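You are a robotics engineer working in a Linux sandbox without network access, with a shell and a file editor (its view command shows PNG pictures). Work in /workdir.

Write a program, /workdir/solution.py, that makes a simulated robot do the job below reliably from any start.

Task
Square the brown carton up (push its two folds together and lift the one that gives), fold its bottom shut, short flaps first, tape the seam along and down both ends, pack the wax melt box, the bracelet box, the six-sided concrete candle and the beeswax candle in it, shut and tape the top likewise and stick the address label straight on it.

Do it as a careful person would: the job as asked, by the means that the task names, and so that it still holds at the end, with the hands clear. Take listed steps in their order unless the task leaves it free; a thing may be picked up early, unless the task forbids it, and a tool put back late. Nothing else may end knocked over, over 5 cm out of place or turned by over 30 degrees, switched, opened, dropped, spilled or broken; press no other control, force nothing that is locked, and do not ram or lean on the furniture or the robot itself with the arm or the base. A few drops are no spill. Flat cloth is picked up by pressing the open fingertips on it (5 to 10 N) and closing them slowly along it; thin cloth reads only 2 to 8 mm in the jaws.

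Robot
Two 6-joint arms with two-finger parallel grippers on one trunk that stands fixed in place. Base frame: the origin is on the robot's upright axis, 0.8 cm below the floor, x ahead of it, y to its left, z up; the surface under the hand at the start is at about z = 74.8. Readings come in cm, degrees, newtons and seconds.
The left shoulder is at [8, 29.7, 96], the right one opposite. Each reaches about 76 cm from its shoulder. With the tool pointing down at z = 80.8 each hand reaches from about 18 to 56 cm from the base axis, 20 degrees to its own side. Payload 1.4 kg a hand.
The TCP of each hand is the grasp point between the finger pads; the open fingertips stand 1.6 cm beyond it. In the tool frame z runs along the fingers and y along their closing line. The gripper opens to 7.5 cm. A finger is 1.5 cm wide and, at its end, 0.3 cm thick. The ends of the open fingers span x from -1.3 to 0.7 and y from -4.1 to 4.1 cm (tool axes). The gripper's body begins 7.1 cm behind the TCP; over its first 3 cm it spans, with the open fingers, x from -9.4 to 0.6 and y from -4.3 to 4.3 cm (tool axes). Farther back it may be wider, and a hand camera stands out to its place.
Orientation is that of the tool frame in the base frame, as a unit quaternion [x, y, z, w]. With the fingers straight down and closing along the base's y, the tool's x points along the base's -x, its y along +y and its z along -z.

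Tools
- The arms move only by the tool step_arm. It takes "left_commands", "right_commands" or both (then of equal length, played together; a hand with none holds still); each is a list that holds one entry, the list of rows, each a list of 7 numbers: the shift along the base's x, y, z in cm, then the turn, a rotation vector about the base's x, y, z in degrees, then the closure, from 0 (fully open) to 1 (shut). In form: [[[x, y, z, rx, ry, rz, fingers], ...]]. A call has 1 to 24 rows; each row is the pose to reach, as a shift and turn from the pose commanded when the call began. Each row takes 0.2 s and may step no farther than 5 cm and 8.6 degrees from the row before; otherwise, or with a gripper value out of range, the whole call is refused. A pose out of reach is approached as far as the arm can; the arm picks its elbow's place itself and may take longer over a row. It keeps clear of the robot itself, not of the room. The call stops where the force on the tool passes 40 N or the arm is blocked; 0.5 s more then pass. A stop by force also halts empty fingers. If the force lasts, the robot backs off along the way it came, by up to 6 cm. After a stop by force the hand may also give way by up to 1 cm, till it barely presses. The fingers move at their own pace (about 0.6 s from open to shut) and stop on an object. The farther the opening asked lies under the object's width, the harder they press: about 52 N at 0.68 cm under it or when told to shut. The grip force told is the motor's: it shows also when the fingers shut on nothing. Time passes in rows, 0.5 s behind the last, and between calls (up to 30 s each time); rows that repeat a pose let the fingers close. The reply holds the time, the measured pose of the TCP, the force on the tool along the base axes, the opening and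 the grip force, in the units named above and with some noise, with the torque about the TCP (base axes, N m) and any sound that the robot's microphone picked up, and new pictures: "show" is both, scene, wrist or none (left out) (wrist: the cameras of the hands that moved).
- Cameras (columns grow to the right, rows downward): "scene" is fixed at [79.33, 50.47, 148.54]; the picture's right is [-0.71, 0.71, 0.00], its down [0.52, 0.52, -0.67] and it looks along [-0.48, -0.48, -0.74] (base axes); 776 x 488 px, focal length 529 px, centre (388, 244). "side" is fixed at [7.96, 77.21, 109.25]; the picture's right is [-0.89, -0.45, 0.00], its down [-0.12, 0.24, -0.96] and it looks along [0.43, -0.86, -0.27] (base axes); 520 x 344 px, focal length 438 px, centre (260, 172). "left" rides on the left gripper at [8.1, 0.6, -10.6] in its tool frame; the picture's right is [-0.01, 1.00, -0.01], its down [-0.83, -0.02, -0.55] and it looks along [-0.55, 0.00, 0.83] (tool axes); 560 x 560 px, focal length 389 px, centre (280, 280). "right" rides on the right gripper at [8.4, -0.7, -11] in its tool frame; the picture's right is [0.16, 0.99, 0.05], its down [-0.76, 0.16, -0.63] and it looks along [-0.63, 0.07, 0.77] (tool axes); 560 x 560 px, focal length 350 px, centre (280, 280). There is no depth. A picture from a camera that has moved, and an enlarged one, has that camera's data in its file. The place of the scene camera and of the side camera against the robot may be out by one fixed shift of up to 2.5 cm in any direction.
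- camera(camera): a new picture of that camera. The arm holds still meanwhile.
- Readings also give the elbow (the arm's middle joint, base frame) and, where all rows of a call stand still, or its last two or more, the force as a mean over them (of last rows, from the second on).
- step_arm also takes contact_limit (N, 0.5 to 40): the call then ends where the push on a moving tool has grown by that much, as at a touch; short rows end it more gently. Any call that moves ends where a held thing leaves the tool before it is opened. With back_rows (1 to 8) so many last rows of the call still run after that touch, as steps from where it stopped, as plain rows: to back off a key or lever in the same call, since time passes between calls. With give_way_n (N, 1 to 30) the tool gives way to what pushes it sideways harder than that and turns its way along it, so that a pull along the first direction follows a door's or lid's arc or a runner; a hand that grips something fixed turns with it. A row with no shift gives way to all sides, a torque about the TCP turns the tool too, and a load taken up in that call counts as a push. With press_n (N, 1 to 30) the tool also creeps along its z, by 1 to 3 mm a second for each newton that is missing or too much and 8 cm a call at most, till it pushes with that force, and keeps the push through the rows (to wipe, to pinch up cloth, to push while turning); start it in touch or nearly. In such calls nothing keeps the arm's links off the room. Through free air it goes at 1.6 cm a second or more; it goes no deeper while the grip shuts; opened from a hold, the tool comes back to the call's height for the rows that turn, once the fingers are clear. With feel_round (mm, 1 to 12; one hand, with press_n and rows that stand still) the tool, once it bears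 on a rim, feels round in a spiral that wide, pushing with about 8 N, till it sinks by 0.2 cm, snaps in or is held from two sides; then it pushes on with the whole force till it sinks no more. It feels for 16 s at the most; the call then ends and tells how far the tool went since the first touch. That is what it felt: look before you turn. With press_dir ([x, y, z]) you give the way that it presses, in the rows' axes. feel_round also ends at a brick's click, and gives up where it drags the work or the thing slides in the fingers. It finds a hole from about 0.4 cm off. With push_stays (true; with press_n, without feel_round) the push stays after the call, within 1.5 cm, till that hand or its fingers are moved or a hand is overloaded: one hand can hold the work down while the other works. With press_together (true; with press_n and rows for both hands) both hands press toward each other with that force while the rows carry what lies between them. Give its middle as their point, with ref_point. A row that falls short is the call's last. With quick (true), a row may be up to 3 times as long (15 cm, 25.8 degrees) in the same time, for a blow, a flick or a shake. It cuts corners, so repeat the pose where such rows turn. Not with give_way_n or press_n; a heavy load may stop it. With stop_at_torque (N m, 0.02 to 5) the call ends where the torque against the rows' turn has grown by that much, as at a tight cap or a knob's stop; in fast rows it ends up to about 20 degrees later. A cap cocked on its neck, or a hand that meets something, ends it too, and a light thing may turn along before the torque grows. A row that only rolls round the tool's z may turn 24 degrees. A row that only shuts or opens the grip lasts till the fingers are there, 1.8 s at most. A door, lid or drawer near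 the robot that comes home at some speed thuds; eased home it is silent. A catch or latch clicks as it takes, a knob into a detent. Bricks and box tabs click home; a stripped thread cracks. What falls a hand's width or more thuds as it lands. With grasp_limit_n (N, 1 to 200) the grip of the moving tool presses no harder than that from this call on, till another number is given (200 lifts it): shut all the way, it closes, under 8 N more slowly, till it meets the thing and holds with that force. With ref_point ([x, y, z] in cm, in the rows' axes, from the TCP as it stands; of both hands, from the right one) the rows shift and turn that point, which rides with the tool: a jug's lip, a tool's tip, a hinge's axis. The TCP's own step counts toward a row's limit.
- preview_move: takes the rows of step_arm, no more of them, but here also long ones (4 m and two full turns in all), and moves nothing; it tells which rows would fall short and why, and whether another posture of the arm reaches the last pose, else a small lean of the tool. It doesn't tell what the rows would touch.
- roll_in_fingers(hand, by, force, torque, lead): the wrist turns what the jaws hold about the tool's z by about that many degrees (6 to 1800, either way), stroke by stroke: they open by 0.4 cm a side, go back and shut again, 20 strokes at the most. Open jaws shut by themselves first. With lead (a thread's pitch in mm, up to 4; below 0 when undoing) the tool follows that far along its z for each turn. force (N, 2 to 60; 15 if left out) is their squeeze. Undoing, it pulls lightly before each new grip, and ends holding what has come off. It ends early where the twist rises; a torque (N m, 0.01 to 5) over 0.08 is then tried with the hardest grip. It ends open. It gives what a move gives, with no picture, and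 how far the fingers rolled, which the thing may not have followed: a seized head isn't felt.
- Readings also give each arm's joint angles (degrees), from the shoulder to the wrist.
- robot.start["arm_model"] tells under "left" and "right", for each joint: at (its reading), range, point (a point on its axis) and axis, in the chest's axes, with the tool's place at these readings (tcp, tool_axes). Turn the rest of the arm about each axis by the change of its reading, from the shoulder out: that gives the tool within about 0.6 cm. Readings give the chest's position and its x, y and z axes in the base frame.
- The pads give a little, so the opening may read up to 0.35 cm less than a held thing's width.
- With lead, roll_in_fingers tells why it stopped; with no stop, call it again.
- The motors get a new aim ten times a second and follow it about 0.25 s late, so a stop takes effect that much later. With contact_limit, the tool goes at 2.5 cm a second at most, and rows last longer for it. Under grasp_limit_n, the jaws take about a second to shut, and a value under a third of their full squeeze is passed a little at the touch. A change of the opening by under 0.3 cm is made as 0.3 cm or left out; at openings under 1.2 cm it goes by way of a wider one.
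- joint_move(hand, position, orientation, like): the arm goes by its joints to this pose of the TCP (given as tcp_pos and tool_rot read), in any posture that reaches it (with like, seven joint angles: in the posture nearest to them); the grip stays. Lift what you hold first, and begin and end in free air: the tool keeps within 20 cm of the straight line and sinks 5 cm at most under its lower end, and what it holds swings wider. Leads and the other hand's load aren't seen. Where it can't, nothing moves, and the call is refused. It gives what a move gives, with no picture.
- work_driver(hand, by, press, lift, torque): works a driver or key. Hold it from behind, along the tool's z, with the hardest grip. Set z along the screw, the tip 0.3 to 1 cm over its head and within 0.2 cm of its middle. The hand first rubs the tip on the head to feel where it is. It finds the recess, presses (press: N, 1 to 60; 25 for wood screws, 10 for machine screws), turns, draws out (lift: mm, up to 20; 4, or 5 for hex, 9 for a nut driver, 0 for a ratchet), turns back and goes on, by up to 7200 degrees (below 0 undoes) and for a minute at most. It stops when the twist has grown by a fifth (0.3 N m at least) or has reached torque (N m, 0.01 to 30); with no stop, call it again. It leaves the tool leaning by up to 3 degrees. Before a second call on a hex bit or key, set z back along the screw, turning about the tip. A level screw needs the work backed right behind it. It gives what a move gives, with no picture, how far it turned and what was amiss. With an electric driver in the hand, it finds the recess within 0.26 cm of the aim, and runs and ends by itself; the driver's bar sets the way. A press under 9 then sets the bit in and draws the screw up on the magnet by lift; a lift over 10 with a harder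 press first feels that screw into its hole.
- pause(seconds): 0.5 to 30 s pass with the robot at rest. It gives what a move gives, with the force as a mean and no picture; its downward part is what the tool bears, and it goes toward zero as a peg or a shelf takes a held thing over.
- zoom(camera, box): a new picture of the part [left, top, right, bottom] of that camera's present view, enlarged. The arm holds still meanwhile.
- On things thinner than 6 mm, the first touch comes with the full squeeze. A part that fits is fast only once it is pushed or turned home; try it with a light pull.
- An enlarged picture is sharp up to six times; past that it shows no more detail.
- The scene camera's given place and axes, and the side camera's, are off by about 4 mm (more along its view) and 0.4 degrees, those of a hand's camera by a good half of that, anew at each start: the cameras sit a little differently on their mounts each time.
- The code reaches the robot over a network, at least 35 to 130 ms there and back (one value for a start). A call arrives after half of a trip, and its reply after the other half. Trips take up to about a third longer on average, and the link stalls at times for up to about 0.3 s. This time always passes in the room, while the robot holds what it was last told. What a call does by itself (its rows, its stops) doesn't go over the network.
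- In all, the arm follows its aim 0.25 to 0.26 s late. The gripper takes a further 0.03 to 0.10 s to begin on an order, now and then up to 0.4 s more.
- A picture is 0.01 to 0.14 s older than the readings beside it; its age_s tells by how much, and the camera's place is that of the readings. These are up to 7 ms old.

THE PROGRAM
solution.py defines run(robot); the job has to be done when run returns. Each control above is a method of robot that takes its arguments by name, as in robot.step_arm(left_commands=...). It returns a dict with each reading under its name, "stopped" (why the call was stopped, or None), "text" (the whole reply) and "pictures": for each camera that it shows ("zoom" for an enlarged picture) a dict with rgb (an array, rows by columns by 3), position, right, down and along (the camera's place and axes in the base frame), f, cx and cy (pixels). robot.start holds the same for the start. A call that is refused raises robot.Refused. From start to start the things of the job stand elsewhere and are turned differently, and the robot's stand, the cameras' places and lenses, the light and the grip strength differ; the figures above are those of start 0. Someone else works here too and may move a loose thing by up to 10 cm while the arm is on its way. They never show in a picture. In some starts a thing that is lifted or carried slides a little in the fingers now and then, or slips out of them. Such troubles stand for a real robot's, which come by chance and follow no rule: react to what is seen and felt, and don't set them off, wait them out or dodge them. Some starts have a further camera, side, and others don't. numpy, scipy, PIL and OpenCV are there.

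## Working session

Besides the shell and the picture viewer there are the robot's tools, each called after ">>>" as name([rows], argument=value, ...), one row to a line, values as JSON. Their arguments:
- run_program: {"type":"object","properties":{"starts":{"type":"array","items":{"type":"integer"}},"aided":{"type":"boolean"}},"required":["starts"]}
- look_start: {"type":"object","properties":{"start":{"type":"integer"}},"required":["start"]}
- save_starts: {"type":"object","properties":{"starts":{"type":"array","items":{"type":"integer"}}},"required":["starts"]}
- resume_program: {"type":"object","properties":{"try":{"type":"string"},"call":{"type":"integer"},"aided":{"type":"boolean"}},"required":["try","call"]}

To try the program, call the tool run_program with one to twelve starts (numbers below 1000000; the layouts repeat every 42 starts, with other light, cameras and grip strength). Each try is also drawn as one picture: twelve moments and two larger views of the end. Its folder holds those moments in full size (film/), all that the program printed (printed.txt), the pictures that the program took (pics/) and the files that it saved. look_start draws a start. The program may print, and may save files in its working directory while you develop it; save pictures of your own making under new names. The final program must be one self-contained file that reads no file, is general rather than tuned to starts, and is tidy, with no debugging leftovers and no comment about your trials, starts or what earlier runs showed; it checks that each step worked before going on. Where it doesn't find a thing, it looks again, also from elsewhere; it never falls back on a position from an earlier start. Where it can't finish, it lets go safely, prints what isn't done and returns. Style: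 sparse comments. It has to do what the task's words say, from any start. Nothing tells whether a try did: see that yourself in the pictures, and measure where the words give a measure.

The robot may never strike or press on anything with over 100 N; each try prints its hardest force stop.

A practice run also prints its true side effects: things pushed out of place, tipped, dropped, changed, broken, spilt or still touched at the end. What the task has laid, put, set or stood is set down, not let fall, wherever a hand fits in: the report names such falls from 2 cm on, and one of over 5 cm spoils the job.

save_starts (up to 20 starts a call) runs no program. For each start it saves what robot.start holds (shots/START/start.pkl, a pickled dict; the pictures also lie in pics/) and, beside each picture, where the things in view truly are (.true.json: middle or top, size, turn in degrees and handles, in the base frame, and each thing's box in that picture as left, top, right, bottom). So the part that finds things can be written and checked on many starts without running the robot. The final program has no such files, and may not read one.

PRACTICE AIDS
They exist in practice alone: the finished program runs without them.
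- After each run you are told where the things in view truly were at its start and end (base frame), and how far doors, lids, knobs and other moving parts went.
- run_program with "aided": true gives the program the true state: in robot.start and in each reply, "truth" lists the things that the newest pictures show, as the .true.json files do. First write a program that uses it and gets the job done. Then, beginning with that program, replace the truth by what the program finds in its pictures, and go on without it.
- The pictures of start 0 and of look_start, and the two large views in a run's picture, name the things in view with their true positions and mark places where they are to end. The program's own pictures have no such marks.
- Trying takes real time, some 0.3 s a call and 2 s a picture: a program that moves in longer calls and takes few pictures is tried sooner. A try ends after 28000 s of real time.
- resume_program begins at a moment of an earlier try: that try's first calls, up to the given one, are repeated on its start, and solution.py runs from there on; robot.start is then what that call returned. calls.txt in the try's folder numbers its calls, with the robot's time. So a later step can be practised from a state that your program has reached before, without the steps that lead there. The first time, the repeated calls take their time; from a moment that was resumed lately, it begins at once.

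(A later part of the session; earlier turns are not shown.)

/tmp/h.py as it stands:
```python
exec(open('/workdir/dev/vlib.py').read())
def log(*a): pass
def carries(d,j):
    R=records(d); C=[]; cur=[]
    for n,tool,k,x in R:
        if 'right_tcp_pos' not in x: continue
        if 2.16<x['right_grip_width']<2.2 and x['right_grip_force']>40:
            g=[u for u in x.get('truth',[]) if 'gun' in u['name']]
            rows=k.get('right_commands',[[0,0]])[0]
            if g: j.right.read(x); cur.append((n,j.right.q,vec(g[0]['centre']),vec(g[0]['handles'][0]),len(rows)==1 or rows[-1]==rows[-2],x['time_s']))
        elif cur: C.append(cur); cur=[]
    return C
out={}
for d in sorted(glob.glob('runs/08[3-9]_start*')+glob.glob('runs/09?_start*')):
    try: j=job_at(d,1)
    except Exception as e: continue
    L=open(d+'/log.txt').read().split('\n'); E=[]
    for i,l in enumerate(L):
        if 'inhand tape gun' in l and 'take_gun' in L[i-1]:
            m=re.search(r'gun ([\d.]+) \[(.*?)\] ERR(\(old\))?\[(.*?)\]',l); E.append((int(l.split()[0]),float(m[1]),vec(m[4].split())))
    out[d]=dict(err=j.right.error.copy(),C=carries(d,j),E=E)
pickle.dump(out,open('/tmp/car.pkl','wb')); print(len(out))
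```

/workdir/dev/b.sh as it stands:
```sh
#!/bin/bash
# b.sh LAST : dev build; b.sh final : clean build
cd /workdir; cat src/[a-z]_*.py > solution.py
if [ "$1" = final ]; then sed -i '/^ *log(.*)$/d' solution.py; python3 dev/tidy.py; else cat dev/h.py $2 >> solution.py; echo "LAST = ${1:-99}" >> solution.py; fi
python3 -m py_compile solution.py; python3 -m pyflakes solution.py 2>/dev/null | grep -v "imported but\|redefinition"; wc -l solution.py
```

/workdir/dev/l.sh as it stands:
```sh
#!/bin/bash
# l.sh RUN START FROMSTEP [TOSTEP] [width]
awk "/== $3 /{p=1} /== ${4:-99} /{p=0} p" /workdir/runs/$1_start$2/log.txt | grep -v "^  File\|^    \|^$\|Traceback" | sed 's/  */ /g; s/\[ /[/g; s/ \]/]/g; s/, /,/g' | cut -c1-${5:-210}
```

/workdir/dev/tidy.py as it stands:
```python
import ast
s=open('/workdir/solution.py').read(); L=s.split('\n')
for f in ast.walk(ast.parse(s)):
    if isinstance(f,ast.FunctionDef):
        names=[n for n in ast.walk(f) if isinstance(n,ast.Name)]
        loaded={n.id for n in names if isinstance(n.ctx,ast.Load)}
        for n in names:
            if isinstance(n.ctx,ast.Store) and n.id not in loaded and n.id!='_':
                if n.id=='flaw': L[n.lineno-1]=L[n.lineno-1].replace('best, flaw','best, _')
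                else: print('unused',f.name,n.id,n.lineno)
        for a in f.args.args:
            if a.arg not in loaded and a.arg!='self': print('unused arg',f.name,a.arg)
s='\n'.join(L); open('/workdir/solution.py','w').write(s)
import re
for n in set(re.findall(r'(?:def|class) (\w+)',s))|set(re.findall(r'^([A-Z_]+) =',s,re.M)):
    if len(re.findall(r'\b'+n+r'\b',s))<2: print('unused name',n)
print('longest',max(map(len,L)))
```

```bash
cd /workdir; dev/l.sh 102 179 5 8 190 | grep -v "look:\|roller" | head -90
```

```text
178 343s == 5 fold_long_flaps
178 343s site [49. -2. 74.85 30.] flaw 0.0 cost 0.2 [31. 12. 34.] [54. 42. 14. 25. 29. 20. 13. 13. 13. 13. 12. 9. 17.]
179 346s stand_by:812 L[25. 45.7 100.9] F[2 2 2] w0.00 m21 C[32.0,0.6,87.8] y-90 t90 w87/93 B101,101,-2,-2 T-,-0,1,- 
180 349s carry:1783 R[48. -1. 103.] F[-9 -4 -6] w4.98 m7 C[32.0,0.6,87.8] y-90 t90 w87/93 B101,101,-2,-2 T-,-0,-,1 
181 350s carry:1784 R[47.6 1.4 96.4] F[7 3 3] w4.98 m23 C[32.0,0.6,87.8] y-90 t90 w87/93 B101,101,-2,-2 T-,-0,-,1 
182 353s take:1218 R[47.7 1.5 96.6] F[10 4 5] w0.29 m23 C[32.0,0.5,87.8] y-90 t90 w87/93 B100,100,-1,-1 T1,-,-,1 
183 358s carry:1787 R[54.4 -9. 96.5] F[9 2 5] w0.29 m22 C[41.3,-0.1,87.9] y-127 t90 w87/93 B97,98,-1,-2 T1,-,-,1 
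184 359s carry:1789 R[54.4 -8.9 96.5] F[-8 -1 -4] w0.29 m44 C[41.3,-0.1,87.8] y-127 t90 w87/93 B97,98,-1,-2 T1,-,-,1 
185 360s release:1229 R[54.5 -9. 96.5] F[-1 0 0] w3.98 m44 C[41.3,-0.1,87.8] y-127 t90 w87/93 B97,98,-1,-1 T1,-,-,1 
186 361s carry:1791 R[53.1 -11.2 102.1] F[-1 0 -3] w3.98 m31 C[41.3,-0.1,87.8] y-127 t90 w87/93 B97,98,-1,-1 T-,-0,-,1 
191 368s watch 0.6 [47.5 -5. 74.9 52.7 87.2 -1.3 98.2 -2.5 97.7 0.] ERR[0.3 0. -0.1] -0 C[41.3,-0.1,87.8] y-127 t90 w87/93 B97,98,-1,-1 T-,-0,1,-
192 372s stand_by:812 L[25.5 46.1 100.9] F[2 2 3] w0.00 m21 C[41.3,-0.1,87.8] y-127 t90 w87/93 B97,98,-1,-1 T-,-0,1,- 
193 375s crease_long_flap:1800 R[40.2 -1.8 102.8] F[0 -1 2] w4.99 m17 C[41.3,-0.1,87.8] y-127 t90 w87/93 B97,98,-1,-1 T-,-0,1,- 
194 376s crease_long_flap:1801 R[41.7 0.3 96.7] F[0 0 3] w4.99 m54 C[41.3,-0.1,87.8] y-127 t90 w87/93 B97,98,-1,-1 T-,-0,1,- 
195 379s crease_long_flap:1802 R[41.7 0.4 96.4] F[-5 -4 0] w0.28 m54 C[41.3,-0.1,87.8] y-127 t90 w87/93 B97,98,-2,-1 T-,-0,1,- 
197 386s crease_long_flap:1805 R[43.2 -0.6 96.3] F[7 3 1] w0.28 m30 C[41.6,-0.1,88.0] y-127 t91 w87/93 B91,94,27,-1 T-,-0,1,- 
198 387s crease_long_flap:1806 R[43.4 -0.6 96.5] F[-5 -2 -2] w3.98 m46 C[41.5,0.0,87.8] y-127 t90 w87/93 B91,94,20,-1 T-,-0,1,- 
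199 388s crease_long_flap:1807 R[43. -4. 101.4] F[-1 1 -3] w3.98 m36 C[41.5,0.0,87.8] y-127 t90 w87/93 B91,94,20,-1 T-,-0,1,- 
200 392s plough_right_flap:1821 L[36.6 -1.4 91.3] F[-1 2 2] w6.78 m12 C[41.5,0.0,87.8] y-127 t90 w87/93 B91,94,20,-1 T-,-0,1,- 
201 394s plough_right_flap:1822 L[39.1 -2.9 91.4] F[-4 5 1] w6.78 m18 C[41.5,-0.3,87.8] y-127 t90 w87/93 B91,94,20,-1 T-,-0,1,- 
202 398s plough_right_flap:1823 R[53.7 -14.9 99.1] F[3 0 1] w0.00 m1 C[41.6,-0.3,87.8] y-127 t90 w87/93 B91,94,20,-1 T-,-0,1,- 
203 400s plough_right_flap:1824 R[50.1 -11.8 97.8] F[13 -4 6] w0.00 m-1 C[41.1,0.1,87.8] y-127 t90 w90/90 B91,94,20,14 T-,-0,5,- 
204 405s plough_right_flap:1825 R[46.7 -10.3 93.4] F[-9 2 10] w0.00 m8 C[41.5,-0.3,87.8] y-127 t90 w-/92 B91,94,20,90 T-,-0,-1,6 
205 406s plough_right_flap:1826 L[36.4 -1.1 92.7] F[4 -4 -2] w6.78 m11 C[41.5,-0.3,87.8] y-127 t90 w-/92 B91,94,20,90 T-,-0,-1,6 
206 410s plough_right_flap:1827 R[49.2 -9.5 92.9] F[-1 -2 25] w0.00 m-0 C[41.3,0.5,87.8] y-122 t90 w87/93 B91,94,20,90 T-,-,2,-2 
206 410s !!TROUBLE injected 0
207 412s withdraw:2417 R[46.7 -6.6 95.6] F[8 0 2] w0.00 m2 C[39.9,3.0,87.8] y-126 t90 w88/92 B91,94,20,63 T-,-0,2,- 
212 418s watch 0.53 [45.7 -1.7 74.9 52.4 87.1 20.1 95.1 54.1 86.1 0.] ERR[0.4 -0. -0.1] 0 C[39.5,3.3,87.8] y-128 t90 w88/92 B91,94,20,51 T-,-0,2,-
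212 418s site [48. -3. 74.85 30.] flaw 0.1 cost 0.2 [30. 11. 35.] [56. 41. 16. 25. 30. 21. 13. 13. 13. 13. 12. 10. 13.]
214 427s stand_by:812 L[25.2 46.4 100.9] F[0 -1 -4] w6.78 m20 C[39.5,3.3,87.8] y-128 t90 w88/92 B91,94,20,51 T-,-0,-,-1 
215 430s carry:1783 R[40.4 -0.1 102.] F[7 3 3] w5.03 m14 C[39.5,3.3,87.8] y-128 t90 w88/92 B91,94,20,51 T-,-0,2,- 
216 432s carry:1784 R[41. 2.8 96.5] F[-4 -3 0] w5.03 m55 C[39.5,3.3,87.8] y-128 t90 w88/92 B91,94,20,51 T-,-0,2,- 
217 435s take:1218 R[41. 2.9 96.5] F[-3 -2 0] w0.28 m55 C[39.6,3.2,87.8] y-128 t90 w87/93 B91,94,20,51 T-,-0,1,- 
218 439s carry:1787 R[46.6 0.4 96.5] F[2 2 3] w0.28 m54 C[45.8,1.4,87.8] y-169 t90 w88/92 B91,94,20,51 T-,-0,1,- 
219 440s carry:1789 R[46.6 0.4 96.5] F[2 2 4] w0.28 m55 C[45.8,1.4,87.8] y-169 t90 w88/92 B91,94,20,51 T-,-0,1,- 
220 441s release:1229 R[46.6 0.4 96.5] F[2 2 3] w3.98 m55 C[45.8,1.4,87.8] y-169 t90 w88/92 B91,94,20,51 T-,-0,1,- 
221 442s carry:1791 R[44.5 -1.1 102.] F[0 0 -4] w3.98 m50 C[45.8,1.4,87.8] y-169 t90 w88/92 B91,94,20,51 T-,-0,1,- 
226 449s watch 0.62 [47.2 -6.1 74.9 10.6 89.1 19.7 77.7 52.2 90.2 0.] ERR[0.1 0.1 -0.1] -0 C[45.8,1.4,87.8] y-169 t90 w88/92 B91,94,20,51 T-,-0,1,-
227 455s lower_right_flap:1853 R[44.7 -13.4 99.2] F[-8 -1 -4] w0.00 m21 C[45.8,1.4,87.8] y-169 t90 w88/92 B91,94,20,51 T-,-0,-,-0 
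228 458s lower_right_flap:1854 R[44. -10.5 92.6] F[-4 -4 24] w0.00 m30 C[45.8,1.7,87.8] y-169 t90 w88/92 B91,94,20,90 T-,-0,-,-2 
231 460s watch 0.59 [47.2 -5.8 74.9 10.8 87.9 18.9 77.2 92.7 83.3 0.] ERR[0.2 0.1 -0.1] -0 C[45.8,1.7,87.8] y-169 t90 w88/92 B91,94,20,90 T-,-0,-,-2
232 464s fold_left_flap:1864 L[43.6 4.9 99.] F[6 -1 1] w0.00 m24 C[45.8,1.7,87.8] y-169 t90 w88/92 B91,94,20,90 T-,-0,-,-2 
233 469s fold_left_flap:1866 L[45.9 -7.8 97.3] F[-6 5 4] w0.00 m35 gap0.6 C[45.8,1.3,87.8] y-169 t90 w88/92 B91,94,59,90 T-,-0,-,0 
234 473s fold_left_flap:1869 L[46.2 -9.1 92.9] F[2 0 18] w0.00 m39 gap0.9 C[45.8,1.5,87.8] y-169 t90 w88/92 B91,94,87,90 T-,-0,-,-1 
235 476s fold_left_flap:1870 R[44.4 -15.1 102.7] F[6 1 3] w0.00 m29 C[45.8,1.5,87.8] y-169 t90 w88/92 B91,94,87,90 T-,-0,-,-1 
236 478s fold_left_flap:1871 L[45.9 -9.1 92.9] F[0 -2 22] w0.00 m35 C[45.8,1.5,87.8] y-169 t90 w88/92 B91,94,90,90 T-,-0,-,-1 
236 478s !!TROUBLE injected 1
237 482s withdraw:2417 L[46.1 -3. 101.8] F[2 -2 -4] w0.00 m34 C[46.0,2.8,87.8] y-169 t90 w88/92 B91,94,52,53 T-,-0,2,- 
242 487s watch 0.57 [47.2 -4.9 74.9 10.4 88.2 50.2 93.5 93.2 92.5 0.] ERR[0.1 -0.1 -0.1] -1 C[46.0,2.8,87.8] y-169 t90 w88/92 B91,94,52,53 T-,-0,2,-
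242 487s site [50. -2. 74.85 30.] flaw 0.0 cost 0.3 [33. 14. 33.] [51. 41. 11. 25. 29. 20. 13. 13. 13. 13. 12. 11. 18.]
243 492s lower_right_flap:1853 R[44.2 -10.9 96.6] F[-7 -2 -3] w0.00 m28 C[46.0,2.8,87.8] y-169 t90 w88/92 B91,94,52,53 T-,-0,-,-0 
244 496s lower_right_flap:1854 R[43.8 -9.1 92.7] F[-4 -3 24] w0.00 m33 C[46.0,3.4,87.8] y-170 t90 w89/91 B92,94,52,90 T-,-0,-,-2 
247 497s watch 0.58 [47.4 -4.2 74.9 10.1 89.3 51.1 -1.5 80.4 92.8 0.] ERR[0.2 -0. -0.1] 0 C[46.0,3.4,87.8] y-170 t90 w89/91 B92,94,52,90 T-,-0,-,-2
248 501s fold_left_flap:1864 L[44. 6.7 99.1] F[4 0 1] w0.00 m33 C[46.0,3.4,87.8] y-170 t90 w89/91 B92,94,52,90 T-,-0,-,-2 
249 506s fold_left_flap:1866 L[46. -6. 96.6] F[-6 4 3] w0.00 m32 gap1.1 C[46.0,3.4,87.8] y-170 t90 w89/91 B92,94,64,90 T-,-0,-,-2 
250 510s fold_left_flap:1869 L[46.2 -7. 93.] F[-2 1 19] w0.00 m36 gap1.5 C[46.0,3.3,87.8] y-170 t90 w89/91 B97,100,87,91 T-,-,5,-2 
251 513s fold_left_flap:1870 R[44.2 -13.4 102.7] F[6 0 2] w0.00 m30 C[46.0,3.3,87.8] y-170 t90 w89/91 B97,101,87,91 T-,-0,-,-2 
252 515s fold_left_flap:1871 L[46. -7. 92.8] F[0 -1 22] w0.00 m33 C[46.0,3.2,87.8] y-170 t90 w89/91 B97,99,91,91 T-,-0,-,-1 
255 518s watch 0.59 [47.5 -4.5 74.9 10.3 89.5 90.4 106.7 90. 85.7 0.] ERR[0.2 -0.2 -0.1] 0 C[46.0,3.2,87.8] y-170 t90 w89/91 B97,97,91,91 T-,-0,-,-1
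256 521s == 6 take_gun
259 523s see tape gun 0.71 [49.89 -36.37 77.75 310.6 0. 0. 1.] ERR[-0.1 -0.1 -0.] -0
260 530s pick:1249 R[45. -33.7 81.5] F[0 -1 2] w5.02 m23 C[46.0,3.2,87.8] y-170 t90 w89/91 B97,96,91,91 T-,-,-,- 
261 530s see tape gun 0.62 [49.99 -36.28 77.75 311.05 0. 0. 1.] ERR[-0. 0. -0.] 0
261 530s see tape gun 0.67 [49.9 -36.35 77.75 310.71 0. 0. 1.] ERR[-0.1 -0. -0.] -0
262 534s pick:1255 R[45.1 -33.7 76.] F[0 0 3] w5.02 m20 C[46.0,3.2,87.8] y-170 t90 w89/91 B97,96,91,91 T-,-,-,- 
262 534s down 0.07644125764898035
263 534s see tape gun 0.46 [50.35 -35.84 77.75 313.31 0. 0. 1.] ERR[0.4 0.5 -0.] 2
264 535s take:1218 R[45.1 -33.8 76.] F[-2 0 6] w2.18 m20 C[46.0,3.2,87.8] y-170 t90 w89/91 B97,96,91,91 T-,-,-,- 
265 536s pick:1261 R[45.6 -33.7 81.9] F[0 0 -8] w2.18 m23 C[46.0,3.2,87.8] y-170 t90 w89/91 B97,95,91,91 T-,-,-,- 
267 536s inhand tape gun 0.61 [-0. 0. -0.1 -0.2 -0.1 -0.1] ERR[-0. -0. 0.2] -42
268 543s take_gun:1946 R[48.4 -2.7 110.2] F[-8 -1 -6] w2.18 m23 C[46.0,3.2,87.8] y-170 t90 w89/91 B97,95,91,91 T-,-,-,-1 
270 543s inhand tape gun 0.53 [-0.1 -0.5 -0.2 0. -1.9 -2.7] ERR[-0.2 0.1 -0.] -8
271 545s == 7 tape
272 545s seam 0.55 [0.37 0.33 0.]
273 547s roll:1974 R[48.8 -2.5 110.6] F[-6 0 -6] w2.18 m23 C[46.0,3.2,87.8] y-170 t90 w89/91 B97,95,91,91 T-,-,-,-1 
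274 548s roll:1974 R[50.6 -0.1 108.7] F[-8 -3 -6] w2.18 m13 C[46.0,3.2,87.8] y-170 t90 w89/91 B97,95,91,91 T-,-,-,-1 
275 550s roll:1974 R[53.2 0.5 106.7] F[-9 -2 -7] w2.18 m5 C[46.0,3.2,87.8] y-170 t90 w89/91 B97,95,91,91 T-,-,-,-1 
276 551s run_tape:1986 L[46. -6.9 92.2] F[-1 -2 31] w0.00 m32 C[46.0,3.2,87.8] y-170 t90 w89/91 B97,94,91,90 T-,-,-,-1 
277 553s roll:1974 R[52.6 0.3 106.2] F[0 0 -7] w2.18 m-1 C[46.0,3.2,87.8] y-170 t90 w89/91 B97,94,91,90 T-,-,-,-1 
278 555s roll:1974 R[51.7 -0.5 107.7] F[10 3 -4] w2.18 m2 C[46.0,3.2,87.8] y-170 t90 w89/91 B97,94,91,90 T-,-,-,-1 
279 556s roll:1974 R[50.3 -0.9 108.9] F[12 4 -5] w2.18 m6 C[46.0,3.2,87.8] y-170 t90 w89/91 B97,94,91,90 T-,-,-,-1 rip
279 556s stretch [True] rip
280 558s roll:1974 R[48.6 -1.6 111.1] F[8 2 -1] w2.18 m11 C[46.0,3.2,87.8] y-170 t90 w89/91 B97,94,91,90 T-,-,-,-1 rip
281 559s roll:1974 R[47. -2.8 111.4] F[8 2 2] w2.18 m16 gap3.0 C[46.0,3.2,87.8] y-170 t90 w89/91 B97,94,91,90 T-,-,-,-1 rip
282 561s roll:1974 R[44.8 -4.1 111.] F[7 1 3] w2.18 m21 gap1.2 C[46.0,3.2,87.8] y-170 t90 w89/91 B97,94,91,90 T-,-,-,-1 rip
283 563s roll:1974 R[43. -4.2 110.2] F[6 0 5] w2.18 m20 gap-0.3 C[46.0,3.2,87.8] y-170 t90 w89/91 B97,94,91,90 T-,-,-,-1 
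284 565s roll:1974 R[43.3 -4.4 111.7] F[2 0 -6] w2.18 m23 gap0.9 C[46.0,3.2,87.8] y-170 t90 w89/91 B97,94,91,90 T-,-,-,-1 
286 565s inhand tape gun 0.56 [0.4 0.2 0.1 0.1 4.1 1.5] ERR[-0.1 0.4 0.3] -14
287 568s roll:1974 R[42.8 -3.9 112.] F[5 1 -5] w2.18 m21 gap0.7 C[46.0,3.2,87.8] y-170 t90 w89/91 B97,94,91,90 T-,-,-,-1 
288 568s roll:1974 R[42.8 -3.8 112.] F[1 0 -8] w2.18 m21 gap0.6 C[46.0,3.2,87.8] y-170 t90 w89/91 B97,94,91,90 T-,-,-,-1 
```

```bash
cd /workdir; rm -rf /tmp/src_102; cp -r src /tmp/src_102; dev/b.sh; df -h /workdir | tail -1
```

```text
2569 solution.py
/dev/vda        252G   23G   59G  28% /
```

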